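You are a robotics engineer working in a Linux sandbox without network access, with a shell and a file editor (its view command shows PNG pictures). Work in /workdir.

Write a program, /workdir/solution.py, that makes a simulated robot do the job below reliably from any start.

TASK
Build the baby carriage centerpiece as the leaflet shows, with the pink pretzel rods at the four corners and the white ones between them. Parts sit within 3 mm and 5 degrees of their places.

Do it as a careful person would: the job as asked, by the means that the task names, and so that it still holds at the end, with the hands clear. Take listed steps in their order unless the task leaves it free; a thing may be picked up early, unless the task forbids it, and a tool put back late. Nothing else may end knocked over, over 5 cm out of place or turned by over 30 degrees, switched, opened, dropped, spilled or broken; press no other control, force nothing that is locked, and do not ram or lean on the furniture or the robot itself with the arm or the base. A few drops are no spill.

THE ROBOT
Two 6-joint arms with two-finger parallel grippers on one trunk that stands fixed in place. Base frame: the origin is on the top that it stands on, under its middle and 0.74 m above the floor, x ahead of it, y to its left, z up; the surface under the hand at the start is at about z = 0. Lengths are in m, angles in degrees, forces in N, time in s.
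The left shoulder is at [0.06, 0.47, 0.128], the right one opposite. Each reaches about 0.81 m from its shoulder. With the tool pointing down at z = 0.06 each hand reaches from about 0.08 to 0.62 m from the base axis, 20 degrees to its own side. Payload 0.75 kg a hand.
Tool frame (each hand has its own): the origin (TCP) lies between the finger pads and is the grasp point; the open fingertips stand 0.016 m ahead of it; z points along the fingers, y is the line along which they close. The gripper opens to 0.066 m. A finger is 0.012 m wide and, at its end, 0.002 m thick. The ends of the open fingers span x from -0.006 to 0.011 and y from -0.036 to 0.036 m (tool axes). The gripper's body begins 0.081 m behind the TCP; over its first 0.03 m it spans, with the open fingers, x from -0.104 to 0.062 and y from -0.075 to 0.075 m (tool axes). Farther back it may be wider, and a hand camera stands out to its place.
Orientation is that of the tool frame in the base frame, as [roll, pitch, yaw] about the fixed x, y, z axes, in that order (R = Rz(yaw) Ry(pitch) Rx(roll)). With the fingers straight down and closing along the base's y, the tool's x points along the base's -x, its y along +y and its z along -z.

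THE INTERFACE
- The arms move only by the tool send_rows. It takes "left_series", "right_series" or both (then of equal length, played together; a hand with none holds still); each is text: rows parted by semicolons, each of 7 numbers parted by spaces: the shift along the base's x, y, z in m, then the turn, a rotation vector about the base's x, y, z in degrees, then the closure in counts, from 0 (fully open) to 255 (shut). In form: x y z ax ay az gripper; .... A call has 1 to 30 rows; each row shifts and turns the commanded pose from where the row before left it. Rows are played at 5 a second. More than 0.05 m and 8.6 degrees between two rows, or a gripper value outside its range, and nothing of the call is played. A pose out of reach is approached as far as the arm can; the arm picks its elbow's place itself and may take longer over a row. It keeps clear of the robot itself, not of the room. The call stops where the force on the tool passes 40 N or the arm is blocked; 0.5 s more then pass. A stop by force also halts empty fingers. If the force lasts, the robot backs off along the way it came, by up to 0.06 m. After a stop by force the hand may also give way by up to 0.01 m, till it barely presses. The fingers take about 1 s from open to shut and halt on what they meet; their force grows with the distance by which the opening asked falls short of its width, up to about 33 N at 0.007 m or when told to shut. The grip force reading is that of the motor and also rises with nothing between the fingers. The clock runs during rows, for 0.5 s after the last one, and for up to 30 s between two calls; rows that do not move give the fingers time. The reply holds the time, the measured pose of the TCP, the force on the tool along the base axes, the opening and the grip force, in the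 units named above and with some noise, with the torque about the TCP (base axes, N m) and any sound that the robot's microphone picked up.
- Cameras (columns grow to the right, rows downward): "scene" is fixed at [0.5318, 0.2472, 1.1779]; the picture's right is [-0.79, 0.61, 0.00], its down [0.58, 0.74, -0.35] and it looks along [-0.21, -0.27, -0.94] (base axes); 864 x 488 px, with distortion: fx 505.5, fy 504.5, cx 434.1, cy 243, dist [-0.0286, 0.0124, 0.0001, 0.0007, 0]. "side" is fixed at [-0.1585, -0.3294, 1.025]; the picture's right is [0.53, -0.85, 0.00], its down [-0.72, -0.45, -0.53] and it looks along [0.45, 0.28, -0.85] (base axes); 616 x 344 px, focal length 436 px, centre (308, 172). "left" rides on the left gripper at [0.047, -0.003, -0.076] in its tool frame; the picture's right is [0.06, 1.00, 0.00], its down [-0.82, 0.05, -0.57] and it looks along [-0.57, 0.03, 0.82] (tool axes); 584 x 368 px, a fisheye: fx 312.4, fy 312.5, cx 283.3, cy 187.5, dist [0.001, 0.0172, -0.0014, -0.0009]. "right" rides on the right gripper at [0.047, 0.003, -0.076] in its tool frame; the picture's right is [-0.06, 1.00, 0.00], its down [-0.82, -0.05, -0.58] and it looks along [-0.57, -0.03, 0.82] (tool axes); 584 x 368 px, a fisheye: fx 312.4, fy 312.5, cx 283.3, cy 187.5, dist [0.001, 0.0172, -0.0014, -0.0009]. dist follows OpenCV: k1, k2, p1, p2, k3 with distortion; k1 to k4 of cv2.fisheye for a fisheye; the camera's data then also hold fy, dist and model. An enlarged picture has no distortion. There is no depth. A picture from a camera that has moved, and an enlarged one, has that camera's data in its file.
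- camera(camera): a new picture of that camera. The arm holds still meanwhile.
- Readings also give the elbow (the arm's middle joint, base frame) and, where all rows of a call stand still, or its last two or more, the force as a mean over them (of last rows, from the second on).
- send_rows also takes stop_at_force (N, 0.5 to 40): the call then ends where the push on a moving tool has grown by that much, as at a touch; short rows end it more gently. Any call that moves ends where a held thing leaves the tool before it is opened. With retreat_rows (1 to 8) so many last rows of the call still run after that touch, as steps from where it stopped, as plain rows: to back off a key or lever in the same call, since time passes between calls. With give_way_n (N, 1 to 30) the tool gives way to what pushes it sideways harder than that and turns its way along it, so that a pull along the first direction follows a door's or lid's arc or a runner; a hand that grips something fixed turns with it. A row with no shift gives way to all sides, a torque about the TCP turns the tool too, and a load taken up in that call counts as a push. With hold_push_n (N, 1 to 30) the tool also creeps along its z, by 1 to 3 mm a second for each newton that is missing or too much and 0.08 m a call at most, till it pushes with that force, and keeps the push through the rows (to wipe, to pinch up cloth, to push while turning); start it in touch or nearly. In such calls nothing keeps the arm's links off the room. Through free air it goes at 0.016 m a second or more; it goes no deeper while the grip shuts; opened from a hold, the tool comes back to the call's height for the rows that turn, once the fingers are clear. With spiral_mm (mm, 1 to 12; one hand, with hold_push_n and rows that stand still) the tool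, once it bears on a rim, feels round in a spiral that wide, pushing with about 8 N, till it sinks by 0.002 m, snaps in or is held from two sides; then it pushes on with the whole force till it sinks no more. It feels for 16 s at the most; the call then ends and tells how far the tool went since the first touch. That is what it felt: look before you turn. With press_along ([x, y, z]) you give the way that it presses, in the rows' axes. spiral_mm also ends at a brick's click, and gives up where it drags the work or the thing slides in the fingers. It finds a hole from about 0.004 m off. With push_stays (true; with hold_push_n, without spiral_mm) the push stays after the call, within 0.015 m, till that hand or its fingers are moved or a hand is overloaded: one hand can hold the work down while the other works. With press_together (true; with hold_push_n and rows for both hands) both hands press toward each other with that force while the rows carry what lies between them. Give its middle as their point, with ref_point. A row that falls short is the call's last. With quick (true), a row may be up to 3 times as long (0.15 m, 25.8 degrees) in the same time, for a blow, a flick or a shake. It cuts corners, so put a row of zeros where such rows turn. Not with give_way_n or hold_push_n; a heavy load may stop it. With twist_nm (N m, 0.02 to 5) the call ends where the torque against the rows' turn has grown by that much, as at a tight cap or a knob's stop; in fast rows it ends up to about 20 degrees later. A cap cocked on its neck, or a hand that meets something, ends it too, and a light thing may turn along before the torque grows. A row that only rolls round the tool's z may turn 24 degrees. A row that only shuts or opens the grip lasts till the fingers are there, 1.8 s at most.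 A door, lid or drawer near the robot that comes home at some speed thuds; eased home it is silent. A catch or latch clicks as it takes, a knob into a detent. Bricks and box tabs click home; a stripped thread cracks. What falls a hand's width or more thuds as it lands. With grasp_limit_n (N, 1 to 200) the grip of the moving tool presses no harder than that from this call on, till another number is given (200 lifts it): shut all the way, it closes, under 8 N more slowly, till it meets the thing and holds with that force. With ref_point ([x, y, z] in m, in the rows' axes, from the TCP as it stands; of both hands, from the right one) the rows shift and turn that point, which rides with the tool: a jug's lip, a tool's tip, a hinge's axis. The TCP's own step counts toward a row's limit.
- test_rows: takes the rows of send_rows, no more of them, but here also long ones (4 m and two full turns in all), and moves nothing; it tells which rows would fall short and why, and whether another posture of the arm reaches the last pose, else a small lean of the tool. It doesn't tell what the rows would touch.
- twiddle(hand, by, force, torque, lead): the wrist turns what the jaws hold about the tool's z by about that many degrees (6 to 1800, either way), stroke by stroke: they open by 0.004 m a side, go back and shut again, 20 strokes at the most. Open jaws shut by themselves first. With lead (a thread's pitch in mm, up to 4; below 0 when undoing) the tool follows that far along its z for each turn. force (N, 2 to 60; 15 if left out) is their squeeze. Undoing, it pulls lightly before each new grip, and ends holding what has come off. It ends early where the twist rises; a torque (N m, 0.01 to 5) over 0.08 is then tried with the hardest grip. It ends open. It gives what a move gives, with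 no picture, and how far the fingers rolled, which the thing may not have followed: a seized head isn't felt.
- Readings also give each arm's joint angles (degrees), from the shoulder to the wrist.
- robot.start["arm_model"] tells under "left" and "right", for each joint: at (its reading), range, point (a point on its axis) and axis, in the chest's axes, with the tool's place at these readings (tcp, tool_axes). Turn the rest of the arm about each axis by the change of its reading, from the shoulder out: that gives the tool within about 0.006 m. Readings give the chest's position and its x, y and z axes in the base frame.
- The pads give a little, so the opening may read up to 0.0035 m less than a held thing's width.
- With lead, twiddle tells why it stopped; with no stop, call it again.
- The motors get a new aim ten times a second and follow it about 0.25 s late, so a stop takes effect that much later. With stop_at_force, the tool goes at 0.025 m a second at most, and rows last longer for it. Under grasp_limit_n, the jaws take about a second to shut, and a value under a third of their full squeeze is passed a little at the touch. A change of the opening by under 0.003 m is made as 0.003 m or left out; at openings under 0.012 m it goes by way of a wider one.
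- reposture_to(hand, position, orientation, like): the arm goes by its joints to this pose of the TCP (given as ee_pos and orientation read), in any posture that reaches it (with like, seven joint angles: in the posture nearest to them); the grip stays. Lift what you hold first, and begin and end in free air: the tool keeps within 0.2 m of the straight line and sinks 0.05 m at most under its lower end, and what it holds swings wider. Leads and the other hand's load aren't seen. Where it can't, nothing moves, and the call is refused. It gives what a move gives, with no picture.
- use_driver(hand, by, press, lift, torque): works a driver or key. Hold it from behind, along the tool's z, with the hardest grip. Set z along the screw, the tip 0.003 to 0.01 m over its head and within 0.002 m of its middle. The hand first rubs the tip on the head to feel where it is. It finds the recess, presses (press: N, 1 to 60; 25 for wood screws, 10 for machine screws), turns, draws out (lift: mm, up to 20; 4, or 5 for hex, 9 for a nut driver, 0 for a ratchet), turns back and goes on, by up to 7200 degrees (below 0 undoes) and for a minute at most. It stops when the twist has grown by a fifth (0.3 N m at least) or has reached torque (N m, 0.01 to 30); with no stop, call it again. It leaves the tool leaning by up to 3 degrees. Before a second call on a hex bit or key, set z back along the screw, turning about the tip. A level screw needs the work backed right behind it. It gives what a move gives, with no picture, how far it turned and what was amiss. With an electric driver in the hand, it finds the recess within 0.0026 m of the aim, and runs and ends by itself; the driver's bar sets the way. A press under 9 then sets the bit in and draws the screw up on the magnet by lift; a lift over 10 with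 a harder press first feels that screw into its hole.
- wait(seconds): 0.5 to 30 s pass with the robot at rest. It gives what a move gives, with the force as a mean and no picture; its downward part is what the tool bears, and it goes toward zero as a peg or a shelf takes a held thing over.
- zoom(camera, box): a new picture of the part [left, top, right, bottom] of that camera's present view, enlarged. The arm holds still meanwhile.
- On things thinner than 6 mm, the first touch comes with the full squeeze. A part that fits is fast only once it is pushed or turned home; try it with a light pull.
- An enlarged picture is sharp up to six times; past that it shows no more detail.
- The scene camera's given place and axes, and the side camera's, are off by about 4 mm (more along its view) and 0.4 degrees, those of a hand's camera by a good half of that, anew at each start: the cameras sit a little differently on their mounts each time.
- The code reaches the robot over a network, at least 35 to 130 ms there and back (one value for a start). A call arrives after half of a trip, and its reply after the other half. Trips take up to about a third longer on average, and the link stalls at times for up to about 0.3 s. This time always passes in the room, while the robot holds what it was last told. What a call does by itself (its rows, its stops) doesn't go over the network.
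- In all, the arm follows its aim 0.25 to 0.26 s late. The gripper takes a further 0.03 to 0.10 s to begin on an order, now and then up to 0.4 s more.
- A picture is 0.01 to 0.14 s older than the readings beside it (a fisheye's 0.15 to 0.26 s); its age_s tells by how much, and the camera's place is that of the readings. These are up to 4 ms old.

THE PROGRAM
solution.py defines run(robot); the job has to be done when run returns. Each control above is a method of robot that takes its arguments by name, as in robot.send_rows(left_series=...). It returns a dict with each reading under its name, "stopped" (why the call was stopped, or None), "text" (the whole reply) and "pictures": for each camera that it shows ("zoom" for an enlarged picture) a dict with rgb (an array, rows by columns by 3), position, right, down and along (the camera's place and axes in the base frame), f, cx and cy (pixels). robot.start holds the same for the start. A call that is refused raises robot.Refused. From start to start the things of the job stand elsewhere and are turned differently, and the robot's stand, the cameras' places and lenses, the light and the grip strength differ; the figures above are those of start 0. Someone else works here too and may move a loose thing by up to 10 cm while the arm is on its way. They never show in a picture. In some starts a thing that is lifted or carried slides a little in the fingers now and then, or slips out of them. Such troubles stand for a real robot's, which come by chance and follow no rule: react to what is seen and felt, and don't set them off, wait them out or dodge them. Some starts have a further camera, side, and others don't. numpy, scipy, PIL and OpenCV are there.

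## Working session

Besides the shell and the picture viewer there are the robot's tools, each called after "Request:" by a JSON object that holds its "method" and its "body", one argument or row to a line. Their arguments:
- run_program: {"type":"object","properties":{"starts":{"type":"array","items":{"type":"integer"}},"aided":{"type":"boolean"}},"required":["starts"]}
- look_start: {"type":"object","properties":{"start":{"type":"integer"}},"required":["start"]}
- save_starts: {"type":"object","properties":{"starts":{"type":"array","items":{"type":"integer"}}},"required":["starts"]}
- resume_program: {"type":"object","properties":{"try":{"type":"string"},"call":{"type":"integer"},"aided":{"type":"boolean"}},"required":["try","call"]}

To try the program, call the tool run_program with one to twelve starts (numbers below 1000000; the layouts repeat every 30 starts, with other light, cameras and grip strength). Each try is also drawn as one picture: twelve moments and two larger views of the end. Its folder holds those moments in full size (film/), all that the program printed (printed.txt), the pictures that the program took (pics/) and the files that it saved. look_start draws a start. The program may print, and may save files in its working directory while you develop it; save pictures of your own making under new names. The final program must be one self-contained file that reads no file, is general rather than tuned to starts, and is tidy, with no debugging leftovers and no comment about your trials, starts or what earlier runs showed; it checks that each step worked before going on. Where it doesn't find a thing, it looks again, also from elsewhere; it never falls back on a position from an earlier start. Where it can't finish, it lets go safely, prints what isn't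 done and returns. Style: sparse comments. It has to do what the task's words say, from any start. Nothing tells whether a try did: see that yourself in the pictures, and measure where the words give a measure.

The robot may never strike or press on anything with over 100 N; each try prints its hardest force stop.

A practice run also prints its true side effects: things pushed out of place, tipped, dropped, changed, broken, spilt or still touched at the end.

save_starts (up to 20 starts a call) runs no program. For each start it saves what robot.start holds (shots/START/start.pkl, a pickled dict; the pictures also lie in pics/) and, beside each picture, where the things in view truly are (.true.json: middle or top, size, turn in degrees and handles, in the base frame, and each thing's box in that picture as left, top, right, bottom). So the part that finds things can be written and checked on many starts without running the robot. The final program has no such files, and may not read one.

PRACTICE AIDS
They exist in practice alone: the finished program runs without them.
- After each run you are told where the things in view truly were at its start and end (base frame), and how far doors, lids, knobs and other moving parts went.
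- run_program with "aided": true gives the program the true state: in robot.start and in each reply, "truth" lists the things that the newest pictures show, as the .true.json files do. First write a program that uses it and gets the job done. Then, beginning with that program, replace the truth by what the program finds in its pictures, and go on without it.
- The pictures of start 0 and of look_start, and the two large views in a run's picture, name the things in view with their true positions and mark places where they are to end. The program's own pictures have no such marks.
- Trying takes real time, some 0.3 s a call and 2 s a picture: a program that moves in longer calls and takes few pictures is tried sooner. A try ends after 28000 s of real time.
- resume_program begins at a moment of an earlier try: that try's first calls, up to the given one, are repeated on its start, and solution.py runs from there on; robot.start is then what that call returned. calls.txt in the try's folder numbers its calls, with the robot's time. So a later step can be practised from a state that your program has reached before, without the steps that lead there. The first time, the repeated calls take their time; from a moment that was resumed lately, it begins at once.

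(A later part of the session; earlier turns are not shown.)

```bash
cd /workdir && sed -n 1,420p src/i_job.py
```

```text
# ---------------------------------------------------------------- choosing grasps and places

STATION = flat(0.24, 0.0, 45 * DEG)
BACK = shift(z=-0.05)
HOPELESS = 12


def stance(side, poses, width, room):
    """The cost of a few tool poses, for their postures and their room."""
    postures = [ik(side, T) for T in poses]
    cost = max(map(posture_cost, postures))
    if cost > 6:
        return np.inf
    hand = hand_balls(min(width, OPEN))
    least = min(room.clearance(arm_balls(side, q, hand), 0.01) for q in postures)
    return np.inf if least < -0.002 else cost + (max(0.007 - least, 0) / 0.004) ** 2


def differ(A, B):
    """Whether a plan made for one pose no longer serves for the other."""
    distance, angle = gap(A, B)
    return distance > 0.015 or angle > 10 * DEG


class Plan:
    """A way to take a thing to a seat; placed is the thing's final pose on the seat's base."""

    def __init__(self, cost, arm, thing, grasp, seat, base, placed):
        self.cost, self.arm, self.thing, self.grasp, self.seat, self.base, self.placed = cost, arm, thing, grasp, seat, base, placed
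        self.watched_from, self.pecks, self.lead = [], 0, np.zeros(3)

    def goal(self, height, aside=0.0):
        """The tool pose that holds the thing so far out of its seat."""
        return self.base.T @ pose(self.seat.way * height + aside) @ self.placed @ inv(self.thing.local)

    def offsets(self):
        tips = self.thing.kind.tips
        return apply(inv(self.base.T) @ self.thing.T, tips) - apply(self.placed, tips)

    def misfit(self, aside=0.0):
        """How far the thing's highest tip is out of the seat, and how far any is aside."""
        d = self.offsets() - aside
        return (d @ self.seat.way).max(), np.linalg.norm(np.cross(d, self.seat.way), axis=1).max()

    def allow_for(self, meant):
        """Leads the next push against the side to which this one has strayed."""
        miss, most = self.offsets().mean(0) - meant, (1.5 if self.thing.kind is WHEEL else 4) * MM
        self.lead = np.clip(self.lead - 0.5 * np.clip(miss - self.seat.way * (miss @ self.seat.way), -3 * MM, 3 * MM), -most, most)


class Planner(World):
    def __init__(self, robot):
        super().__init__(robot)
        self.chance, self.unchecked, self.balks, self.shoves = np.random.default_rng(0), [], [], 0

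    @property
    def chassis(self):
        return self.all_of(CHASSIS)[0]

    @property
    def carriage(self):
        return [t for t in self.things if t.rides_on(self.chassis)]

    def free(self, seats):
        return [s for s in seats if not any(t.seat is s and t.home for t in self.things)]

    def loose(self, kind):
        """The parts of a kind to choose from: one that is in a hand or out of true comes first."""
        things = [t for t in self.all_of(kind) if not t.home]
        return [t for t in things if isinstance(t.parent, Arm)] or [t for t in things if t.seat][:1] or things

    def way_out(self, thing):
        return thing.parent.T[:3, :3] @ thing.seat.way * (thing.seat.stroke + 0.016) if thing.seat else 0.04 * EZ

    def pick_cost(self, arm, thing, grasp, T, room):
        if np.linalg.norm(T[:3, 3] - SHOULDER[arm.side]) > 0.8:
            return np.inf
        T = T @ grasp.T
        # The robot keeps its fingers off the table round the foot of an arm.
        cramped = T[2, 3] < 0.03 and np.linalg.norm((T[:3, 3] - SHOULDER[arm.side])[:2]) < 0.215
        return 4 * cramped + 0.6 * stance(arm.side, [T, T @ BACK, pose(self.way_out(thing)) @ T], grasp.opening, room)

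    def picks(self, things, but=()):
        """Each way to take one of the things: its cost, the arm, the thing and the grasp."""
        kind, found = things[0].kind, []
        if isinstance(arm := things[0].parent, Arm):
            return [(0.0, arm, arm.held, Grasp(inv(arm.held.local), arm.width + 0.001, 0))]
        for grasps in (kind.grasps, kind.spare):
            for thing, arm in [(t, a) for t in things for a in self.arms.values() if not a.held]:
                room = self.room(arm, [thing, *but], alone=True)
                found += [(g.cost + 1.5 * thing.shunned.count(g) + self.pick_cost(arm, thing, g, thing.T, room), arm, thing, g)
                          for g in grasps]
            if any(cost < 2 for cost, *_ in found):
                break
        return cheapest(found, None)

    def plan(self, picks, seats, moved=np.eye(4), earlier=()):
        """The cheapest plan with one of the picks, were the carriage moved by the given transform and the earlier steps done."""
        best, known, things = None, {}, {thing for _, _, thing, _ in picks}
        room = Room([(t.kind, moved @ t.T if t.rides_on(self.chassis) else t.T) for t in self.things if t not in things]
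                    + [(kind, moved @ self.all_of(s.base)[0].T @ s.T) for kind, filled in earlier for s in filled])
        for cost, arm, thing, grasp in picks:
            if best and cost > best.cost:
                break
            for seat in [s for s in seats if all(t is thing or t.seat is not s for t in self.things)]:
                base = self.all_of(seat.base)[0]
                B = moved @ base.T
                balked = 2.5 * sum(a is arm and s is seat and not differ(was, B) for a, s, was in self.balks)
                near, far = (pose(B[:3, :3] @ seat.way * (seat.stroke + h)) for h in (0.018, seat.headroom))
                for turned in thing.kind.turns + ([turn(EZ, np.pi)] if thing.kind is DECK else []):
                    T = B @ seat.T @ turned @ grasp.T
                    key = arm.side, (T.round(3) + 0.0).tobytes()
                    if key not in known:
                        known[key] = balked + stance(arm.side, [T, T @ BACK, near @ T], grasp.width + 0.009, room)
                        if seat.headroom and known[key] < np.inf:
                            known[key] += 0.25 * stance(arm.side, [far @ T], grasp.width, room)
                    total = cost + known[key] + (thing.kind is DECK and gap(B @ turned, STATION)[1] > np.pi / 2)
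                    if total < (best.cost if best else np.inf):
                        best = Plan(total, arm, thing, grasp, seat, base, seat.T @ turned)
        return best

    def touch_up(self, picks):
        """A plan for a part that is in its seat but out of true, unless it had better be drawn out first."""
        thing = picks[0][2]
        if not thing.seat or thing.setbacks % 3 == 0:
            return None
        room, T = Room([(t.kind, t.T) for t in self.things if t is not thing]), thing.parent.T @ thing.placed
        for cost, arm, grasp in cheapest((cost + stance(arm.side, [T @ g.T, T @ g.T @ BACK], g.width + 0.009, room), arm, g)
                                         for cost, arm, _, g in picks):
            plan = Plan(cost, arm, thing, grasp, thing.seat, thing.parent, thing.placed)
            out, aside = plan.misfit()
            trace('touch up', thing.kind.name, float(cost), out / MM, aside / MM)
            return plan if cost < 10 and out < thing.seat.stroke - 0.004 and aside < 3 * MM else None

    def spots(self, thing, rest):
        """Poses for a thing on free parts of the table, the roomiest first."""
        room, chosen = Room([(t.kind, t.T) for t in self.things if t is not thing]), []
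        places = [(room.clearance(np.array([[x, y, 0.015, 0]]), 0.14, False), x, y)
                  for x in np.arange(0.1, 0.47, 0.02) for y in np.arange(-0.44, 0.45, 0.02)]
        for free, x, y in sorted(places, reverse=True):
            if free > 0.04 and all(np.hypot(x - u, y - v) > 0.055 for u, v in chosen):
                chosen.append((x, y))
        poses = [flat(x, y, yaw) @ pose(-apply(rest, thing.kind.middle) * (1, 1, 0)) @ rest
                 for x, y in chosen for yaw in np.arange(0, 360, 30) * DEG]
        return [T for T in poses if room.clearance(carried(thing.kind, T), table=False) > 0.015]

    def detour(self, thing, seats):
        """The cost, the arm, the grasp and a spot for laying a thing down where it is handier for its seat."""
        holds = self.picks([thing])[:8]
        onward = [self.plan([(g.cost, arm, thing, g)], seats) for arm in self.arms.values() for g in thing.kind.from_above]
        onward = cheapest([(p.cost, p.arm, thing, p.grasp) for p in onward if p], 16)
        room, found = Room([(t.kind, t.T) for t in self.things if t is not thing]), []
        for T in self.spots(thing, thing.kind.rests[0]):
            first = cheapest((0.3 * cost + self.pick_cost(arm, thing, g, T, room), arm, g) for cost, arm, _, g in holds)
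            for there, arm, grasp in first:
                far = 2 * gap(thing.T, T)[0] + 0.1 * gap(thing.T, T)[1]
                found += [(there + far + cost + self.pick_cost(a, thing, g, T, room), arm, grasp, T) for cost, a, _, g in onward]
        return cheapest(found)

    def stations(self):
        """Poses of the carriage with room to turn, the handiest for both arms first."""
        room = Room([(t.kind, t.T) for t in self.things if t not in self.carriage and not isinstance(t.parent, Arm)])
        spots = []
        for x in np.arange(0.18, 0.4, 0.01):
            for y in np.arange(-0.12, 0.13, 0.01):
                free = room.clearance(np.array([[x, y, 0.02, 0.107]]), table=False)
                spots.append((np.hypot(x - STATION[0, 3], 2 * (y - STATION[1, 3])) + 6 * max(0.012 - free, 0), x, y))
        chosen = []
        for cost, x, y in sorted(spots):
            if all(np.hypot(x - u, y - v) > 0.035 for _, u, v in chosen) and len(chosen) < 10:
                chosen.append((cost, x, y))
        poses = [(cost + abs(a) * 0.0015, flat(x, y, yaw_of(STATION) + a * DEG + half)) for cost, x, y in chosen
                 for a in (0, 18, -18, 36, -36) for half in (0, np.pi)]
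        return [T for _, T in sorted(poses, key=lambda p: p[0] + 0.005 * gap(p[1], self.chassis.T)[1])]

    def tracks(self, goal):
        """Free ways on the table from the carriage's pose to another."""
        carriage, start = self.carriage, self.chassis.T
        room = Room([(t.kind, t.T) for t in self.things if t not in carriage and not isinstance(t.parent, Arm)])
        body = np.concatenate([carried(t.kind, inv(start) @ t.T) for t in carriage])
        need = min(0.006, room.clearance(np.c_[apply(start, body[:, :3]), body[:, 3]], table=False) - 0.001)
        way, short = goal[:2, 3] - start[:2, 3], wrap(yaw_of(goal) - yaw_of(start))
        s = np.linspace(0, 1, int((np.linalg.norm(way) + 0.1 * abs(short)) / 0.007) + 3)
        early, late = np.clip(2 * s, 0, 1), np.clip(2 * s - 1, 0, 1)
        for angle in (short, short - np.sign(short) * 2 * np.pi)[:2 if abs(short) > 2.4 else 1]:
            for gone, turned in ((s, s), (early, late), (late, early)):
                track = [flat(*(start[:2, 3] + g * way), yaw_of(start) + t * angle) for g, t in zip(gone, turned)]
                if all(room.clearance(np.c_[apply(T, body[:, :3]), body[:, 3]], table=False) > need for T in track):
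                    yield track

    def shove_plan(self, goal):
        """An arm, a part of the carriage, a grasp and a track by which to slide the carriage to a pose."""
        chassis, carriage = self.chassis, self.carriage
        handles = [t for t in carriage if t is chassis or t.home and t.kind in (LONG_PANEL, DECK, HOOD)]
        outside = Room([(t.kind, t.T) for t in self.things if t not in carriage and not isinstance(t.parent, Arm)])
        for track in self.tracks(goal):
            best = (np.inf,)
            for arm in [a for a in self.arms.values() if not a.held]:
                for thing in handles:
                    room = self.room(arm, [thing], alone=True)
                    for grasp in thing.kind.grasps:
                        held = inv(chassis.T) @ thing.T @ grasp.T
                        postures = [ik(arm.side, T @ held) for T in track]
                        cost = 2 * grasp.cost + thing.shunned.count(grasp) + max(map(posture_cost, postures))
                        if cost < best[0] and np.abs(np.diff(postures, axis=0)).max() < 1:
                            cost += stance(arm.side, [track[0] @ held, track[0] @ held @ BACK], grasp.opening, room)
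                            cost += stance(arm.side, [T @ held for T in track[::3]] + [goal @ held @ BACK], grasp.opening, outside)
                            if cost < best[0]:
                                best = cost, arm, thing, grasp, track
            if best[0] < 8:
                return best[1:]

    def prospects(self, kind, seats, earlier):
        """A function that tells what each seat would cost, beyond the easiest pick, were the carriage at another pose."""
        things = self.loose(kind)
        thing, picks = things[0], self.picks(things, self.carriage)
        if thing.seat:
            seats, picks = [thing.seat], cheapest([(g.cost, arm, thing, g) for arm in self.arms.values() for g in kind.grasps], None)
        ease, _, thing, _ = picks[0] if picks else (0, None, thing, None)
        picks = [p for p in picks if p[2] is thing][:None if thing.seat else 80]

        def costs(T):
            moved, left = T @ inv(self.chassis.T), picks
            if not thing.seat and not isinstance(thing.parent, Arm) and gap(T, thing.T)[0] < 0.4:
                room = Room([(t.kind, moved @ t.T) for t in self.carriage])
                left = [(max(cost, g.cost + self.pick_cost(arm, thing, g, thing.T, room)), arm, thing, g) for cost, arm, _, g in picks]
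            for cost, arm, _, _ in cheapest(left if not thing.parent else []):
                left = left + [(cost + 2.5 + g.cost, arm, thing, g) for g in kind.from_above]
            plans = [self.plan(cheapest(left, None), [seat], moved, earlier) for seat in seats]
            found = sorted(min(p.cost - ease, HOPELESS) if p else HOPELESS for p in plans)
            return found[:len(things)]
        return costs

    def better_station(self, steps, urgent):
        """A shove to where the arms best reach the parts and free seats of these steps, if one is called for."""
        prospects = [self.prospects(*step, steps[:k]) for k, step in enumerate(steps)]

        def costs(T):
            found = [prospect(T) for prospect in prospects]
            return sum(found, found[0] if steps[0][0] is WHEEL else [])

        now, options, wheels = costs(self.chassis.T), [], sum(bool(t.seat) for t in self.all_of(WHEEL))
        if max(now) < 1.7:
            return None
        for T in self.stations()[:70]:
            if urgent and prospects[0](T)[0] > now[0] - 1:
                continue
            # Wheels creep along their axles while the carriage slides.
            there, jolts = costs(T), wheels * (0.25 + np.dot(gap(T, self.chassis.T), (3, 0.2)))
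            if urgent or sum(there) + jolts < sum(now) - 1.5:
                options.append((sum(there) + jolts + 0.02 * len(options), T))
                if max(there) < 1.2 and wheels < 4 and self.shove_plan(T):
                    break
        for _, T in cheapest(options, None):
            if shove := self.shove_plan(T):
                trace('shove', T[:2, 3], yaw_of(T) / DEG, shove[0].side, shove[1].kind.name, np.array(now), np.array(costs(T)))
                return shove


# ---------------------------------------------------------------- handling the parts

class Builder(Planner):
    def go(self, arm, T):
        q = ik(arm.side, T)
        if q is None:
            raise Failed(f'a pose is out of the {arm.side} arm\'s reach')
        self.travel(arm, q)

    def make_way(self, arm, T, margin=0.035):
        """Parks the other arm if it is near this one's work."""
        other = self.other(arm)
        balls = Room([], arm_balls(other.side, other.joints, self.hand(other)))
        postures = [q for q in (ik(arm.side, T), ik(arm.side, T @ BACK)) if q is not None]
        if any(balls.clearance(arm_balls(arm.side, q, self.hand(arm)), 0.06, False) < margin for q in postures):
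            self.park(other)

    def surround(self, arm, thing, grasp):
        """Steers the open fingers round a thing."""
        root, was = thing.root, thing.T
        thing.shunned.append(grasp)
        self.make_way(arm, was @ grasp.T)
        arm.set_opening(grasp.opening)
        self.go(arm, shift(z=0.02) @ was @ grasp.T @ BACK)
        least = 0.33 if thing.setbacks else 0.45
        if self.find(self.picture(arm.side), root, True, least) == 0:
            if not self.find(self.picture(arm.side, apply(root.T, root.kind.points), 0.02), root, True, least):
                raise Missing(root)
        try:
            for back in (0.045, 0.022):
                if differ(was, thing.T):
                    raise Failed(f'the {thing.kind.name} lies differently than was thought')
                arm.settle(thing.T @ grasp.T @ shift(z=-back), 2 * MM)
                view = self.picture(arm.side, self.in_sight(arm.side, [thing]), 0.035)
                if root is not thing:
                    self.see(view, root, True, least)
                seen = self.find(view, thing, False, least)
                trace('close in', thing.kind.name, seen, untwist(inv(thing.T @ grasp.T) @ arm.T) / np.r_[[MM] * 3, [DEG] * 3])
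                if seen == 0:
                    raise Missing(thing)
            arm.settle(thing.T @ grasp.T @ shift(z=-0.012), 1 * MM)
            arm.settle(thing.T @ grasp.T, 1.2 * MM)
        except Failed:
            left = 0.05 + (inv(was @ grasp.T) @ arm.T)[2, 3]
            if left > 0.01:
                arm.glide(arm.T @ shift(z=-left))
            raise

    def close_in(self, arm, thing, grasp):
        self.surround(arm, thing, grasp)
        width = arm.shut(thing.kind.squeeze)
        trace('gripped', thing.kind.name, width / MM, untwist(inv(thing.T @ grasp.T) @ arm.T) / np.r_[[MM] * 3, [DEG] * 3])
        if not max(grasp.width - 0.005, 0.0012) < width < grasp.width + 0.004:
            self.let_go(arm, grasp.opening, arm.T)
            raise Missing(thing)
        thing.shunned.remove(grasp)

    def let_go(self, arm, opening, centred):
        arm.held = None
        arm.open(opening)
        aside = (inv(arm.T) @ centred)[1, 3]
        if abs(aside) > 1.2 * MM:
            arm.glide(arm.T @ shift(y=aside), free=False)
        arm.glide(centred @ BACK, step=0.008, free=False)

    def grip(self, arm, thing, grasp):
        self.close_in(arm, thing, grasp)
        if thing.parent:
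            thing.root.loosen(spread(1, 1, 0, 0, 0, 0.5))
        local = twist(untwist(inv(arm.T) @ thing.T @ grasp.T) * (1, 0, 1, 0, 1, 0)) @ inv(grasp.T)
        thing.origin, thing.seat, arm.held = (thing.parent, thing.local, thing.seat), None, thing
        thing.reset(arm, local, moved_cov(spread(1.2, 0.25, 1.2, 0.8, 2, 0.8), inv(local)))

    def take(self, arm, thing, grasp):
        away = self.way_out(thing)
        self.grip(arm, thing, grasp)
        arm.glide(pose(away) @ arm.T, step=0.006, free=False)
        trace('lifted', arm.width / MM)

    def lay_down(self, arm, T):
        thing = arm.held
        self.make_way(arm, T @ inv(thing.local))
        self.go(arm, shift(z=0.04) @ T @ inv(thing.local))
        self.slacken(thing)
        self.find(self.picture(arm.side), thing)
        arm.settle(shift(z=0.012) @ T @ inv(thing.local), 2 * MM)
        arm.glide(shift(z=-0.001) @ T @ inv(thing.local), step=0.004, free=False)
        thing.rest = thing.kind.rests[0]
        thing.reset(None, T, 0 * ON_TABLE)
        thing.loosen(0.3 * thing.play())
        self.let_go(arm, arm.width + 0.014, arm.T)

    def set_aside(self, arm):
        """Lays what a hand holds on a free spot: lying if the hand allows it, else as it hangs."""
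        thing, room, hanging = arm.held, self.room(arm, alone=True), pose(R=arm.held.T[:3, :3])
        for rest in (thing.kind.rests[0], shift(z=-apply(hanging, thing.kind.points)[:, 2].min()) @ hanging):
            ways = [(stance(arm.side, [T @ inv(thing.local), shift(z=0.04) @ T @ inv(thing.local)], arm.width + 0.014, room), T)
                    for T in self.spots(thing, rest)]
            for _, T in cheapest(ways):
                return self.lay_down(arm, T)

    def slacken(self, thing):
        """Allows for a held part's having slid in the fingers and pushed the carriage."""
        thing.loosen(0.08 * thing.play())
        self.chassis.loosen(spread(1, 1, 0, 0, 0, 0.5) * (4 if thing.kind is WHEEL else 0.1))

    def doubt(self, base, thing, points):
        cov = self.belief.doubt(base, thing)
        return max(np.sqrt(np.linalg.eigvalsh(moved_cov(cov, pose(-p))[:3, :3])[-1]) for p in points)

    def see_carriage(self, view, base):
        """Fits what a part's place is measured from; returns the best support."""
        if base.kind is CHASSIS and self.all_of(DECK)[0].home:
            return self.see(view, base, True) or 0
        return max([self.see(view, t) or 0 for t in dict.fromkeys((base.root, base))])

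    def picture_of(self, plan, name, margin):
        """A picture of a held part at its seat, if this camera sees the part."""
        base, thing, own = plan.base, plan.thing, name == plan.arm.side
        points = self.in_sight(name, [base, thing] if own else [thing])
        if points is not None:
            mouths = apply(base.T @ pose(plan.seat.way * plan.seat.stroke) @ plan.placed, thing.kind.tips)
            return self.picture(name, points, 0.008) if own else self.picture(name, np.r_[mouths, apply(thing.T, thing.kind.points)], margin)

    def watch(self, plan, sure, wide=False, pushed=0.0):
        """Looks at the held part and its seat, from both hands and then from elsewhere, until its tips are known so well."""
        def see_base(view):
            return (self.see(view, base.root, True) or 0) if wide else self.see_carriage(view, base)

        def known(within):
            return max(there) > 0 and max(held) > 0 and self.doubt(base, thing, thing.kind.tips) < within

        base, thing, observer, margin = plan.base, plan.thing, self.other(plan.arm), 0.06 if wide else 0.02
        views = [view for arm in (observer, plan.arm) if (view := self.picture_of(plan, arm.side, margin))]
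        there, held = [0] + [see_base(view) for view in views], [0]
        if views:
            if max(there) < 0.55 and self.rethink(views, base.root, True):
                there.append(1)
            if pushed and thing.kind is not WHEEL:
                way = base.T[:3, :3] @ plan.seat.way
                self.rethink(views, thing, guesses=[pose(way * slid) @ thing.T for slid in np.arange(0.003, min(pushed, 0.024) + 0.003, 0.003)])
            held += [support for view in views if (support := self.see(view, thing)) is not None]
            if min(held[1:], default=0) < 0.55 and (self.rethink(views, thing) or max(held) < 0.5 and self.slipped(views, thing)):
                held.append(1)
        for name in (*self.fixed, observer.side):
            if known(sure if name in self.fixed else max(2 * sure, 0.7 * MM)):
                break
            if name == observer.side and (not max(there) or len(plan.watched_from) > 4 or not self.post_observer(plan)):
                break
            if view := self.picture_of(plan, name, margin):
                there.append(see_base(view))
                held.append(self.find(view, thing) or 0)
        trace('watch', np.array(there[1:]), np.array(held[1:]), np.array(plan.misfit()) / MM, self.doubt(base, thing, thing.kind.tips) / MM,
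              rotvec(inv(base.T) @ thing.T @ inv(plan.placed)) / DEG)
        if not max(there):
            raise Missing(base)
        if not max(held):
            raise Failed(f'the {thing.kind.name} is not seen in the fingers')
```

```bash
cd /workdir && sed -n 420,710p src/i_job.py; cat src/j_run.py
```

```text
    def post_observer(self, plan):
        """Takes the other hand's camera to where it sees the part go in, each time to another place."""
        def taste(out):
            return 0.8 * (1 - abs(out @ hover[:3, 1])) + 6 * sum(max(out @ u - 0.75, 0) for u in plan.watched_from[-2:])

        arm, observer, kind, stroke = plan.arm, self.other(plan.arm), plan.thing.kind, plan.seat.stroke
        hover = plan.goal(stroke + 0.016)
        poses = hover, plan.goal(0), plan.goal(0) @ BACK, shift(z=0.06) @ hover
        postures = [q for q in (ik(arm.side, T) for T in poses) if q is not None]
        if not postures:
            raise Failed(f'the seat is out of the {arm.side} arm\'s reach')
        balls = np.concatenate([arm_balls(arm.side, q, self.hand(arm)) for q in postures + [arm.joints]]) + (0, 0, 0, 0.01)
        rest = [t for t in self.things if t is not plan.thing]
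        near_tips = kind.points[np.argsort(cdist(kind.points, kind.tips).min(1))[:8]]
        keys = np.r_[apply(plan.goal(stroke + 0.003) @ plan.thing.local, np.r_[kind.tips, kind.tips, near_tips]),
                     apply(plan.goal(0) @ plan.thing.local, (near_tips[::2] + 2 * kind.middle) / 3)]
        scenery = [(t.kind.shape, t.T) for t in rest] + self.masks(arm, postures[0])
        went = not observer.held and self.go_look(observer, keys, (0.2, 0.26, 0.32), 42 if plan.seat.way[2] else 25,
                                                  Room([(t.kind, t.T) for t in rest], balls), scenery, taste)
        plan.watched_from.append(unit(observer.camera.T[:3, 3] - keys.mean(0)))
        self.make_way(arm, hover, 0.01)
        return went

    def engage(self, plan):
        """Pecks at the seat's mouth until the part's tips are seen to be in."""
        arm, stroke, way = plan.arm, plan.seat.stroke, plan.seat.way
        for _ in range(4):
            aside = np.cross(way, self.chance.normal(size=3)) * min(0.08 * plan.pecks, 0.6) * MM
            # A level axle finds the hole of a wheel that bears on its tip and sweeps down across it.
            level = EZ - way * way[2]
            meant = aside - level * 1.5 * MM
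            above, below = aside + plan.lead + level * 2.5 * MM, meant + plan.lead
            for _ in range(3):
                arm.settle(plan.goal(stroke + 0.003, above), 1.0 * MM)
                self.watch(plan, 0.35 * MM)
                if plan.misfit(above)[1] < 1.2 * MM:
                    break
            sweep = [plan.goal(stroke - 0.0015, above), plan.goal(stroke - 0.01, below)]
            arm.glide(*(sweep if level.any() else [plan.goal(stroke - 0.007, below)]), step=0.003, free=False)
            self.slacken(plan.thing)
            self.watch(plan, 0.5 * MM, pushed=0.009)
            trace('peck', plan.pecks, plan.lead / MM, (plan.misfit()[0] - stroke) / MM)
            plan.pecks += 1
            if plan.misfit()[0] < stroke - 0.003:
                return True
            plan.allow_for(meant)
        return False

    def push_home(self, plan):
        """Pushes an engaged part in; a long way is first tried for a short stretch."""
        for tolerance in mm(1.2, 1.2, 1.5, 2.5):
            before = plan.misfit()[0]
            aim = before - 0.012 if before > 0.045 else -0.0015
            plan.arm.glide(plan.goal(aim, plan.lead), step=0.004, free=False)
            self.slacken(plan.thing)
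            self.watch(plan, 0.5 * MM, pushed=max(before - aim, 0.003))
            out, aside = plan.misfit()
            # A camera that looks along the axle cannot tell a wheel's last few millimetres; that is left to the inspection.
            stalled = plan.thing.kind is WHEEL and before - 1 * MM < out < 5 * MM
            if (out < tolerance or stalled) and aside < 3 * MM:
                return True
            if out > plan.seat.stroke - (0.008 if aim > 0 else 0.003):
                break
        return False

    def put(self, plan, engaged=False):
        """Brings a held part home and lets go; engaged says that it is part of the way in already."""
        arm, thing, seat = plan.arm, plan.thing, plan.seat
        for attempt in range(4):
            try:
                self.post_observer(plan)
                if engaged:
                    self.watch(plan, 0.4 * MM)
                else:
                    if not attempt:
                        self.balks.append((arm, seat, plan.base.T))
                        self.go(arm, plan.goal(seat.stroke + np.clip(seat.headroom, 0.016, 0.046)))
                        self.balks.pop()
                    expected = plan.goal(0)
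                    self.slacken(thing)
                    self.watch(plan, 0.8 * MM, wide=True)
                    if differ(expected, plan.goal(0)):
                        raise Failed(f'the {thing.kind.name} or the carriage has shifted')
                    arm.settle(plan.goal(seat.stroke + 0.008), 1.5 * MM)
                    self.watch(plan, 0.3 * MM)
                if (engaged or self.engage(plan)) and self.push_home(plan):
                    return self.release(plan)
            except Dropped:
                raise
            except Failed:
                self.withdraw(plan)
                raise
            self.withdraw(plan)
            engaged = False
        raise Failed(f'the {thing.kind.name} does not go in')

    def withdraw(self, plan):
        out, aside = plan.misfit()
        left = plan.seat.stroke + 0.016 - out
        if plan.arm.held and left > 0 and aside < 0.03:
            plan.arm.glide(pose(plan.base.T[:3, :3] @ plan.seat.way * left) @ plan.arm.T, step=0.004, free=False)

    def release(self, plan):
        thing, centred = plan.thing, plan.goal(max(plan.misfit()[0], 0))
        thing.reset(plan.base, plan.placed, spread(0.1, 0.1, 0.1, 0.1, 0.1, 0.1))
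        thing.seat, thing.placed = plan.seat, plan.placed
        self.unchecked.insert(0, thing)
        self.let_go(plan.arm, plan.grasp.width + (0.02 if thing.kind is SIGN else 0.009), centred)
        self.chassis.loosen(spread(1, 1, 0, 0, 0, 0.5))

    def prop_up(self, sign):
        """Cages a sign that leans in its slot till it stands, as a grip would tip it again on release; returns whether it could."""
        def lean():
            return apply(inv(sign.placed) @ sign.local, HEART) - HEART

        axis = np.abs(lean()[:2]).argmax()
        if abs(lean()[2]) > 2 * MM or abs(lean()[axis]) < 2.5 * MM or abs(yaw_of(inv(sign.placed) @ sign.local)) > 3.5 * DEG:
            return False
        ways = [(g.cost + 1.5 * sign.shunned.count(g) + self.pick_cost(arm, sign, g, sign.T, self.room(arm, [sign], alone=True)), arm, g)
                for arm in self.arms.values() if not arm.held for g in CAGES[axis]]
        for _, arm, cage in cheapest(ways):
            self.surround(arm, sign, cage)
            sign.shunned.remove(cage)
            off = lean()[axis]
            upright = sign.T @ pose(-np.eye(3)[axis] * (off + np.sign(off) * 0.3 * MM)) @ cage.T
            trace('nudge', axis, lean() / MM, arm.side, float(np.arccos(-cage.T[2, 2]) / DEG))
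            self.unchecked.insert(0, sign)
            sign.reset(sign.parent, sign.placed, sign.play())
            arm.open(cage.width + 0.0023)
            arm.glide(upright, step=0.001)
            arm.send(arm.still(10))
            self.let_go(arm, cage.opening, upright)
            return True
        return False

    def off_seat(self, thing):
        """How far and by what angle a part is off its place."""
        kind, T = thing.kind, inv(thing.placed) @ thing.local
        angle = np.linalg.norm(rotvec(T) if kind.spin is None else np.cross(T[:3, :3] @ kind.spin, kind.spin))
        d = apply(thing.local, kind.middle) - apply(thing.placed, kind.middle)
        return np.linalg.norm(d - thing.seat.way * min(d @ thing.seat.way, 0)), angle

    def inspect(self, thing):
        """Measures where a released part sits; one that seems out of true is measured again from elsewhere."""
        base, tries = thing.parent, thing.setbacks // (2 if thing.kind is SIGN else 1)
        share = (0.75, 0.75, 0.9, 0.9, 1, 1, 1.6)[min(tries, 6)]
        thing.home, found = False, False
        for standing in (True, False):
            thing.reset(base, thing.local, thing.play())
            votes = 0
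            for view in self.glances(thing, standing):
                support = self.find(view, thing) if self.see_carriage(view, base) else None
                votes += 0 if support is None else 1 if support else -1
                if votes < -2 or votes > 0 and self.doubt(base, thing, [thing.kind.middle]) < 0.5 * MM:
                    break
            found |= votes > 0
            distance, angle = self.off_seat(thing)
            trace('inspect', thing.kind.name, found, untwist(inv(thing.placed) @ thing.local) / np.r_[[MM] * 3, [DEG] * 3],
                  distance / MM, angle / DEG, 'doubt', self.doubt(base, thing, [thing.kind.middle]) / MM)
            if votes > 0 and distance < 3 * MM * share and angle < 5 * DEG * share:
                thing.home = True
                return
        if not found:
            raise Missing(thing)
        thing.setbacks += 1

    def shove(self, arm, thing, grasp, track):
        """Slides the carriage over the table."""
        chassis = self.chassis
        self.park(self.other(arm))
        self.close_in(arm, thing, grasp)
        held, drift = inv(chassis.T) @ arm.T, chassis.T @ inv(track[0])
        path = [ik(arm.side, shift(z=0.001) @ blend(drift @ T, T, s) @ held) for T, s in zip(track, np.linspace(0, 1, len(track)))]
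        if all(q is not None for q in path):
            arm.follow(path, free=False)
        T = arm.T @ inv(held)
        chassis.reset(None, flat(T[0, 3], T[1, 3], yaw_of(T)), spread(4, 4, 0.1, 0.05, 0.05, 4))
        self.unchecked = [t for t in self.all_of(DECK, WHEEL, thing.kind) if t.seat]
        self.let_go(arm, grasp.opening, arm.T)
        if not self.find(self.picture(arm.side), chassis, True):
            raise Missing(chassis)
        trace('shoved', untwist(inv(track[-1]) @ chassis.T) / np.r_[[MM] * 3, [DEG] * 3])

    def advance(self, steps, fresh):
        """Does the next thing for the first of these steps: moves the carriage, moves a part, or fits one.

        Returns whether there was anything to do.
        """
        kind, seats = steps[0]
        things = self.loose(kind)
        if kind is SIGN and things[0].seat and things[0].setbacks % 7 and self.prop_up(things[0]):
            return True
        picks = self.picks(things)
        if picks and (plan := self.touch_up(picks)):
            self.grip(plan.arm, plan.thing, plan.grasp)
            self.put(plan, engaged=True)
            return True
        plan = self.plan(picks, [things[0].seat] if things[0].seat else seats)
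        cost = plan.cost if plan else np.inf
        if cost > 4 and kind in (HOOD, HANDLE) and isinstance(things[0].parent, Arm):
            return False
        if (fresh or cost > 4) and self.shoves < 12 and (shove := self.better_station(steps, cost > 4)):
            self.shoves += 1
            if not fresh:
                self.census()
            self.shove(*shove)
            return True
        for thing in [t for t in things if not t.parent and cost > 5 and t.setbacks < 4]:
            for total, arm, grasp, T in self.detour(thing, seats):
                trace('detour', kind.name, cost, total, T[:2, 3])
                if total + 1 < cost:
                    thing.setbacks += 1
                    self.take(arm, thing, grasp)
                    self.lay_down(arm, T)
                    return True
        if plan:
            trace('plan', kind.name, plan.arm.side, float(cost), plan.seat.T[:3, 3] / MM, 'tilt', float(np.arccos(-plan.grasp.T[2, 2]) / DEG))
            if not plan.arm.held:
                self.take(plan.arm, plan.thing, plan.grasp)
            self.put(plan)
        return bool(plan)

    def work_on(self, steps, fresh):
        """Keeps to the leaflet's order, unless a part is hemmed in by those that come after it."""
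        if fresh:
            self.census()
        if self.advance(steps, fresh):
            return
        thing = self.loose(steps[0][0])[0]
        if isinstance(thing.parent, Arm):
            return self.set_aside(thing.parent)
        if not thing.setbacks or not any(self.advance(steps[k:], False) for k in range(1, len(steps))):
            raise Stuck(thing)

    def recover(self, trouble):
        thing = trouble.thing
        thing.setbacks += 1
        if isinstance(trouble, Dropped):
            fell, (parent, local, thing.seat) = thing.T, thing.origin
            thing.parent.held = None
            thing.reset(parent, local, 0 * ON_TABLE)
            if parent and self.confirm(thing):
                return
            thing.reset(None, fell, ON_TABLE)
        self.refind(thing.root)
        if thing.parent and not self.confirm(thing):
            self.refind(thing)

    def open_steps(self):
        """The leaflet's steps that are not done, grouped by what the arms can do without moving the carriage."""
        left = 1 if self.all_of(DECK)[0].local[0, 0] > 0 else -1
        stages = BODY_STEPS, [DECK_STEP], [WHEEL_STEPS[left]], [WHEEL_STEPS[-left], *TOP_STEPS]
        stages = [[(kind, self.free(seats)) for kind, seats in stage if self.free(seats)] for stage in stages]
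        return [steps for steps in stages if steps]

    def build(self):
        for arm in self.arms.values():
            self.calibrate_mount(arm)
        self.survey()
        left, troubles, reviewed, trouble = np.inf, 0, False, None
        for _ in range(90):
            try:
                if isinstance(trouble, (Missing, Dropped)):
                    self.recover(trouble)
                trouble = None
                if not self.all_of(PINK_ROD):
                    self.sort_rods()
                while self.unchecked:
                    if self.unchecked[0].seat:
                        self.inspect(self.unchecked[0])
                    self.unchecked.pop(0)
                if stages := self.open_steps():
                    count = sum(map(len, stages))
                    fresh, left, reviewed = count < left, min(left, count), False
                    held = [arm.held.kind for arm in self.arms.values() if arm.held]
                    begun = [steps[k:] for steps in stages for k, (kind, _) in enumerate(steps) if kind in held]
                    self.work_on((begun or stages)[0], fresh)
                elif reviewed:
                    return
                else:
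                    self.unchecked, reviewed = self.all_of(WHEEL, HOOD, HANDLE, WHITE_ROD, PINK_ROD, SIGN), True
            except Failed as error:
                trace('TROUBLE', str(error))
                trouble, troubles = error, troubles + (6 if isinstance(error, Stuck) else 1)
                if troubles > 24:
                    raise
        raise Failed('the parts do not stay in place')


def run(robot):
    builder = Builder(robot)
    try:
        builder.build()
    except (Failed, robot.Refused) as error:
        print(f'Stopped: {error}.')
    for arm in builder.arms.values():
        with suppress(Failed, robot.Refused):
            if arm.held:
                builder.set_aside(arm)
    with suppress(Failed, robot.Refused):
        builder.park_both()
    left = [f'{kind.name} ({len(seats)})' for steps in builder.open_steps() for kind, seats in steps]
    print('Not in place: ' + ', '.join(left) + '.' if left else 'The carriage is built.')
```

```bash
cd /workdir && cat src/f_arm.py src/g_plan.py
```

```text
# ---------------------------------------------------------------- the arms

def read_pose(reply, side):
    return pose(reply[side + '_ee_pos'], Rotation.from_euler('xyz', reply[side + '_orientation'], degrees=True).as_matrix())


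def read_joints(reply, side):
    """Joint angles from the joint and the pose readings together, which is finer than either."""
    q = np.array(reply[side + '_joint angles'])[[0, 1, 3, 4, 5, 6]] * DEG * SPIN[side]
    T, F = read_pose(reply, side), fk(side, q)
    weight = np.r_[[1 / 5e-5] * 3, [1 / (0.05 * DEG)] * 9]
    miss = np.r_[T[:3, 3] - F[:3, 3], rotvec(T[:3, :3] @ F[:3, :3].T), np.zeros(6)]
    return q + np.linalg.lstsq(np.r_[jacobian(side, q), np.eye(6)] * weight[:, None], miss * weight, rcond=None)[0]


def loads(side, q):
    """Rough gravity torques on the joints, in N m."""
    frames = chain(side, q)
    places = np.array([f[:3, 3] for f in frames])
    axes = np.array([f[:3, k] for f, k in zip(frames, (2, 1, 1, 2, 1, 2))])
    masses = [(1, 8.0, 0.3 * places[1] + 0.7 * places[2]), (2, 7.0, (places[2] + places[4]) / 2),
              (4, 7.0, 0.55 * places[4] + 0.45 * places[6])]
    return np.array([sum(w * axes[j] @ np.cross(c - places[j], -EZ) for last, w, c in masses if j <= last) for j in range(6)])


def friction(side, q):
    """Middle and half width of the band in which each joint may rest off its aim."""
    g = loads(side, q)
    middle = np.array([0, 0.2, 0, 0, 0, 0]) + np.array([0, 0.19, 0.12, 0.46, 0.46, 0]) * g
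    half = np.array([0.14, 0.47, 0.48, 0.16, 0.22, 0.13]) + np.array([0, 0.09, 0, 0, 0, 0]) * np.abs(g)
    return middle * DEG, half * DEG


class Arm(Frame):
    """An arm. Its state is the offset of the true joint angles from those read; its frame is the true tool frame."""

    def __init__(self, robot, belief, side):
        self.robot, self.side, self.parent, self.belief = robot, side, None, belief
        self.at = belief.grow(self, np.diag((np.array([1, 1.2, 1.2, 2.2, 2.5, 2.2]) * DEG) ** 2))
        self.offset, self.q, self.held, self.closure = np.zeros(6), read_joints(robot.start, side), None, 0
        self.width = self.hold = robot.start[side + '_gripper_width']
        self.limit = 200
        self.mount = inv(fk(side, self.q)) @ View(robot.start['pictures'][side]).T
        self.camera = Frame(belief, self, self.mount, spread(2, 2, 2.5, 0.25, 0.25, 0.25))
        self.command, self.aim, self.astray = None, None, True
        self.trim, self.trim_cov = np.zeros((6, 2)), np.tile(np.diag([0.08, 0.05]) ** 2 * DEG ** 2, (6, 1, 1))

    @property
    def joints(self):
        return self.q + self.offset

    @property
    def T(self):
        return fk(self.side, self.joints)

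    def sensitivity(self):
        J = jacobian(self.side, self.joints)
        S = np.zeros((6, len(self.belief.P)))
        S[:, self.at] = np.r_[J[:3] + np.cross(self.T[:3, 3], J[3:].T).T, J[3:]]
        return S

    def correct(self, step):
        self.offset = self.offset + step

    def note(self, q):
        travel = np.abs(q - self.q)
        share = np.minimum((travel + 0.2 * travel.max()) / 0.5, 1)
        self.loosen(np.diag((0.3 * DEG * share) ** 2 + (0.03 * DEG) ** 2 * np.minimum(travel / (0.3 * DEG), 1)))
        self.q = q

    def read(self, reply):
        self.note(read_joints(reply, self.side))
        self.width = reply[self.side + '_gripper_width']

    def band(self, q):
        middle, half = friction(self.side, q)
        return middle + self.trim[:, 0], np.maximum(half + self.trim[:, 1], 0.4 * half)

    def learn(self, lag, moved, way):
        """Updates each joint's band from how far it stayed off its aim after a move in free air."""
        middle, half = self.band(self.q)
        sweep = min(np.abs(moved[:3]).max() / 0.3, 1)
        self.trim_cov += np.diag([0.004 + 0.035 * sweep, 0.002 + 0.015 * sweep]) ** 2 * DEG ** 2
        miss = np.clip(lag - middle + way * half, -0.5 * DEG, 0.5 * DEG)
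        for j in np.flatnonzero(way * (sweep < 0.15)):
            h, P = np.array([1, -way[j]]), self.trim_cov[j]
            gain = P @ h / (h @ P @ h + (0.14 * DEG) ** 2)
            self.trim[j] += gain * miss[j]
            P -= np.outer(gain, h @ P)

    def resync(self):
        """Gives the arm an absolute aim; rows only ever add to it."""
        self.astray = False
        T = fk(self.side, self.q - self.band(self.q)[0])
        angles = np.round(Rotation.from_matrix(T[:3, :3]).as_euler('xyz', degrees=True), 1)
        self.command = pose(np.round(T[:3, 3], 4), Rotation.from_euler('xyz', angles, degrees=True).as_matrix())
        like = np.insert(self.q * SPIN[self.side], 2, 0) / DEG
        try:
            self.read(self.robot.reposture_to(hand=self.side, position=self.command[:3, 3].tolist(), orientation=angles.tolist(),
                                              like=like.round(1).tolist()))
        except self.robot.Refused:
            self.command = fk(self.side, self.q)
        self.aim = ik(self.side, self.command, self.q)

    def rows_to(self, aim):
        aim = np.clip(aim, Q_LOW + 1.5 * DEG, Q_HIGH - 1.5 * DEG)
        goal, rows = fk(self.side, aim), []
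        distance, angle = gap(self.command, goal)
        for left in range(int(max(distance / 0.048, angle / (8.3 * DEG))) + 1, 0, -1):
            T = blend(self.command, goal, 1 / left)
            step = np.round(T[:3, 3] - self.command[:3, 3], 4)
            spin = np.round(rotvec(T[:3, :3] @ self.command[:3, :3].T) / DEG, 1)
            self.command = pose(self.command[:3, 3] + step, rot(spin * DEG) @ self.command[:3, :3])
            rows.append(' '.join([f'{v:.4f}' for v in step] + [f'{v:.1f}' for v in spin] + [str(self.closure)]))
        self.aim = ik(self.side, self.command, aim)
        return rows

    def send(self, rows, **options):
        for i in range(0, len(rows), 30):
            with suppress(self.robot.Refused):
                reply = self.robot.send_rows(**{self.side + '_series': ';'.join(rows[i:i + 30])}, **options)
                self.read(reply)
                if not reply['stopped'] and 'out of reach' not in reply['text']:
                    continue
                if 'robot\'s body' in reply['text']:
                    self.sidestep()
            self.astray = True
            return

    def sidestep(self):
        """Steps away from the robot's own body, along which the arm is not let move."""
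        room, balls = Room([]), arm_balls(self.side, self.q, hand_balls(self.width))
        away = unit([room.clearance(balls + np.r_[e, 0] * MM, table=False) - room.clearance(balls, table=False) for e in np.eye(3)])
        row = ' '.join(f'{v:.4f}' for v in 0.02 * away) + f' 0 0 0 {self.closure}'
        trace('sidestep', self.side, away)
        self.read(self.robot.send_rows(**{self.side + '_series': row}))

    def still(self, count):
        return [f'0 0 0 0 0 0 {self.closure}'] * count

    def follow(self, path, free=True):
        """Moves through postures, leading each joint by its friction; returns whether it was stopped or fell short."""
        if self.astray:
            self.resync()
        before, rows = self.q, []
        path = np.r_[[self.q], np.array(path) - self.offset]
        steps = np.diff(path, axis=0)
        ways = np.sign(steps) * (np.abs(steps).sum(0) > 0.02 * DEG)
        for q, way in zip(path, np.r_[ways[:1], ways]):
            middle, half = self.band(q)
            rows += self.rows_to(q - middle + way * half)
        lead = self.aim
        self.send(rows + self.still(2) + self.rows_to(path[-1] - middle))
        self.astray |= free and gap(fk(self.side, self.q), fk(self.side, path[-1]))[0] > 0.025
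        trace('log', 'move', self.side, before, path[-1], self.q, lead, ways[-1], self.trim.copy(), free, len(rows), bool(self.held))
        if free and not self.astray:
            self.learn(self.q - lead, self.q - before, ways[-1])
        if self.held and (self.astray or self.width < self.hold - 1.5 * MM) and self.shut(self.limit) < 1.2 * MM:
            raise Dropped(self.held)
        return self.astray

    def glide(self, *goals, step=0.012, free=True):
        """Moves along straight lines through some tool poses."""
        path = [self.joints]
        for goal in goals:
            line = tool_line(self.side, path[-1], goal, step)
            if line is None:
                raise Failed(f'a pose is out of the {self.side} arm\'s reach')
            path += line
        return self.follow(path[1:], free)

    def settle(self, goal, near):
        for _ in range(2):
            distance, angle = gap(self.T, goal)
            if distance + 0.03 * angle < near or self.glide(goal):
                break
        if gap(self.T, goal)[0] > near + 5 * MM:
            raise Failed(f'the {self.side} arm is held up')

    def set_opening(self, width):
        self.closure = int(np.clip(round(255 * (1 - width / OPEN)), 0, 255))

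    def open(self, width):
        self.set_opening(width)
        self.send(self.still(2))

    def shut(self, limit):
        self.closure, self.limit = 255, limit
        for _ in range(8):
            before = self.width
            self.send(self.still(3), grasp_limit_n=limit)
            if abs(self.width - before) < 0.5 * MM:
                break
        self.hold = self.width
        return self.width


# ---------------------------------------------------------------- planning

# The leaning mast, the things at the table's far side and the arms' bases, with the berth that the robot gives itself.
FURNITURE = mm(((-57, 57), (-57, 57), (0, 75)), ((740, 1200), (-600, 600), (0, 150)),
               *[((-0.28 * z - 55, -0.28 * z + 22), (-26, 26), (z, z + 120)) for z in range(0, 720, 120)],
               *[((-50, x), (b * 470 - y, b * 470 + y), (0, z)) for b in SIDES
                 for x, y, z in ((170, 110, 25), (168, 50, 90), (145, 82, 90), (120, 62, 170))])


def posture_cost(q):
    if q is None or (q < Q_LOW + 4 * DEG).any() or (q > Q_HIGH - 4 * DEG).any() or q[2] < 40 * DEG or q[4] < 15 * DEG:
        return np.inf
    d = q / DEG
    over = np.array([(56 - d[2]) / 10, (d[2] - 150) / 15, (30 - d[4]) / 12, (d[4] - 112) / 8, (abs(d[3]) - 70) / 60,
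                     (abs(d[5]) - 150) / 20, (-45 - d[1]) / 30])
    return (np.maximum(over, 0) ** 2).sum()


def arm_balls(side, q, hand):
    """Balls over the whole arm; hand holds those that ride with the tool."""
    frames = chain(side, q)
    elbow, wrist = frames[2][:3, 3], frames[4][:3, 3]
    links = [np.r_[elbow + s * (wrist - elbow), 0.045] for s in (0, 0.2, 0.4, 0.6, 0.8)]
    links += [np.r_[apply(frames[1], (0, y, UPPER)), 0.026] for y in (-0.02, 0.02)]
    return np.r_[np.c_[apply(frames[-1], hand[:, :3]), hand[:, 3]], links]


def carried(kind, in_hand):
    return np.c_[apply(in_hand, kind.points), np.zeros(len(kind.points))]


class Room:
    """Obstacles: the table, boxes for furniture and things, balls for another arm."""

    def __init__(self, things, balls=None):
        parts = [(FURNITURE, np.eye(4))] + [(kind.boxes, T) for kind, T in things]
        self.R = np.concatenate([[T[:3, :3]] * len(boxes) for boxes, T in parts])
        self.centre = np.concatenate([apply(T, boxes.mean(2)) for boxes, T in parts])
        self.half = np.concatenate([np.ptp(boxes, axis=2) / 2 for boxes, _ in parts])
        self.extent = np.einsum('nij,nj->ni', np.abs(self.R), self.half)
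        self.balls = balls

    def clearance(self, balls, enough=0.04, table=True):
        P, r = balls[:, :3], balls[:, 3]
        low, high = (P - r[:, None]).min(0) - enough, (P + r[:, None]).max(0) + enough
        least = min(enough, (P[:, 2] - r).min()) if table else enough
        near = ((self.centre + self.extent > low) & (self.centre - self.extent < high)).all(1)
        if near.any():
            d = np.abs((P - self.centre[near, None]) @ self.R[near]) - self.half[near, None]
            least = min(least, (np.sqrt((np.maximum(d, 0) ** 2).sum(2)) + np.minimum(d.max(2), 0) - r).min())
        if self.balls is not None:
            least = min(least, (cdist(P, self.balls[:, :3]) - r[:, None] - self.balls[:, 3]).min())
        return least


def span(steps):
    return np.linalg.norm(steps * (1, 1, 1, 0.4, 0.4, 0.2), axis=1)


def joint_line(side, a, b, step=0.02):
    """Postures from a (left out) to b, about one step of the hand apart."""
    sweep = np.abs(b - a) @ (0.45, 0.45, 0.35, 0.2, 0.2, 0.15)
    return [a + s * (b - a) for s in np.linspace(0, 1, int(sweep / step) + 2)[1:]]


def tool_line(side, q, goal, step=0.01):
    """Postures along the straight line to a tool pose, or None if it leaves the arm's reach."""
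    start, path = fk(side, q), [q]
    distance, angle = gap(start, goal)
    for s in np.linspace(0, 1, int(max(distance, angle * 0.15) / step) + 2)[1:]:
        q = ik(side, blend(start, goal, s), path[-1])
        if q is None or (q < Q_LOW).any() or (q > Q_HIGH).any() or q[2] < 28 * DEG:
            return None
        path.append(q)
    return path[1:]


class Router:
    """Finds a free path in joint space; near its ends it may be as tight as they are."""

    def __init__(self, side, hand, room):
        self.side, self.hand, self.room, self.chance = side, hand, room, np.random.default_rng(0)

    def free(self, q):
        return self.room.clearance(arm_balls(self.side, q, self.hand))

    def fits(self, q, ends, margin):
        return self.free(q) > min([margin] + [least + 0.08 * np.abs(q - end).max() for end, least in ends])

    def passable(self, corners, ends, margin):
        line = [q for a, b in zip(corners, corners[1:]) for q in joint_line(self.side, a, b, 0.012)]
        return all(self.fits(line[i], ends, margin) for i in sorted(range(len(line)), key=lambda i: (i % 8 != 3, i % 2)))

    def ladders(self, end, ways):
        """Straight ways out from a posture, each with its cost and the room at its top."""
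        found = []
        for way in ways:
            rungs, least = [end], self.free(end)
            need = min(least - 0.002, 0.02)
            while least >= need and len(rungs) < 8:
                if len(rungs) > 1 or not found:
                    found.append((0.08 * len(rungs) + 40 * max(0.022 - least, 0) + 0.2 * (1 - way[2]), rungs, least - 0.002))
                q = ik(self.side, pose(0.025 * way) @ fk(self.side, rungs[-1]), rungs[-1])
                if posture_cost(q) == np.inf or self.free((q + rungs[-1]) / 2) < need:
                    break
                rungs, least = rungs + [q], self.free(q)
        return cheapest(found, 14)

    def arches(self, pairs):
        """Ways from one ladder's top to another's that bend up and back."""
        draw = self.chance.uniform
        for k in range(1200):
            _, up, _, down = pairs[int(draw() ** 2 * len(pairs))]
            a, b = up[1][-1], down[1][-1]
            back, fold, pitch, swing = draw((0, -35, -25, -25), (50, 30, 25, 25)) * DEG * draw(0.15, 1)
            lift = np.array([swing * (k % 3 == 0), -back, fold, 0, back - fold + pitch * (k % 4 == 0), 0])
            shares = [(draw(),), (0, 1), np.sort(draw(size=2)), (0, 0.5, 1)][k % 7 % 4]
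            vias = [a + np.clip(s + self.chance.normal(size=6) * 0.35 * (k % 5 > 1), 0, 1) * (b - a) + lift * draw(0, 1.5) for s in shares]
            for q in vias:
                q[4] = np.clip(q[4], 20 * DEG, 117 * DEG)
            if all(posture_cost(q) < np.inf for q in vias):
                yield span(np.diff([a, *vias, b], axis=0)).sum() + up[0] + down[0], up, vias, down

    def over_the_top(self, start, goal, ways, margin):
        ups, downs = self.ladders(start, ways), self.ladders(goal, ways)
        pairs = cheapest([(up[0] + down[0], up, [], down) for up in ups for down in downs], None)
        for paths in (pairs, self.arches(pairs)):
            for _, (_, up, above), vias, (_, down, beyond) in cheapest(paths, None):
                if (all(self.free(q) > margin for q in vias)
                        and self.passable([up[-1], *vias, down[-1]], [(up[-1], above), (down[-1], beyond)], margin)):
                    return up + vias + down[::-1]

    def threaded(self, start, goal, margin):
        """Grows a tree of ways from each end until they meet."""
        ends, trees = [(q, self.free(q) - 0.002) for q in (start, goal)], ([[start]], [[goal]])
        for k in range(2500):
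            own, other = trees[k % 2], trees[1 - k % 2]
            way = own[int(len(own) * self.chance.uniform() ** (0.3, 1, 3)[k % 3])]
            step = self.chance.normal((0, 0, 0.3, 0, 0, 0), (1, 1, 1, 4, 4, 4)) * self.chance.uniform(0.008, 0.04)
            q = ik(self.side, pose(step[:3]) @ fk(self.side, way[-1]) @ pose(R=rot(step[3:])), way[-1])
            if posture_cost(q) == np.inf or not self.passable([way[-1], q], ends, margin):
                continue
            own.append(way + [q])
            near = other[np.argmin(span(np.array([w[-1] for w in other]) - q))]
            line = joint_line(self.side, q, near[-1], 0.012)
            gone = next((i for i, p in enumerate(line) if not self.fits(p, ends, margin)), None)
            if gone is None:
                corners, short = (own[-1] + near[::-1])[::1 - 2 * (k % 2)], [start]
                while len(corners) > 1:
                    last = next((i for i in range(len(corners) - 1, 1, -1) if self.passable([corners[0], corners[i]], ends, margin)), 1)
                    corners = corners[last:]
                    short.append(corners[0])
                return short
            if gone > 3:
                own.append(own[-1] + [line[gone - 2]])

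    def route(self, start, goal):
        """The corners of a path, or None."""
        slants = [unit((np.cos(a), np.sin(a), rise)) for a in np.arange(0, 360, 30) * DEG for rise in (0.2, 1.2)]
        return (self.over_the_top(start, goal, [EZ], 0.022) or self.over_the_top(start, goal, [EZ, *slants], 0.022)
                or self.threaded(start, goal, 0.018) or self.over_the_top(start, goal, [EZ], 0.012)
                or self.threaded(start, goal, 0.012) or self.threaded(start, goal, 0.007))


def viewpoints(side, mount, focus, distances, heights=(20, 35, 50, 65, 80)):
    """Postures, with their costs, from which the hand camera has the focus in the free part of its picture."""
    sight = unit((-0.3, 0, 1))
    base = tool_pose(mount[:3, 3], sight, EY)
    for distance in distances:
        for height in np.array(heights) * DEG:
            for bearing in np.arange(0, 360, 15) * DEG:
                out = np.r_[np.cos(height) * np.array([np.cos(bearing), np.sin(bearing)]), np.sin(height)]
                eye = tool_pose(focus + distance * out, -out, np.cross(EZ, out))
                for roll in np.array([0, 180, 60, -60, 120, -120]) * DEG:
                    q = ik(side, eye @ turn(EZ, roll) @ inv(base))
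                    if posture_cost(q) < 3:
                        yield posture_cost(q), q, eye[:3, 3]
```

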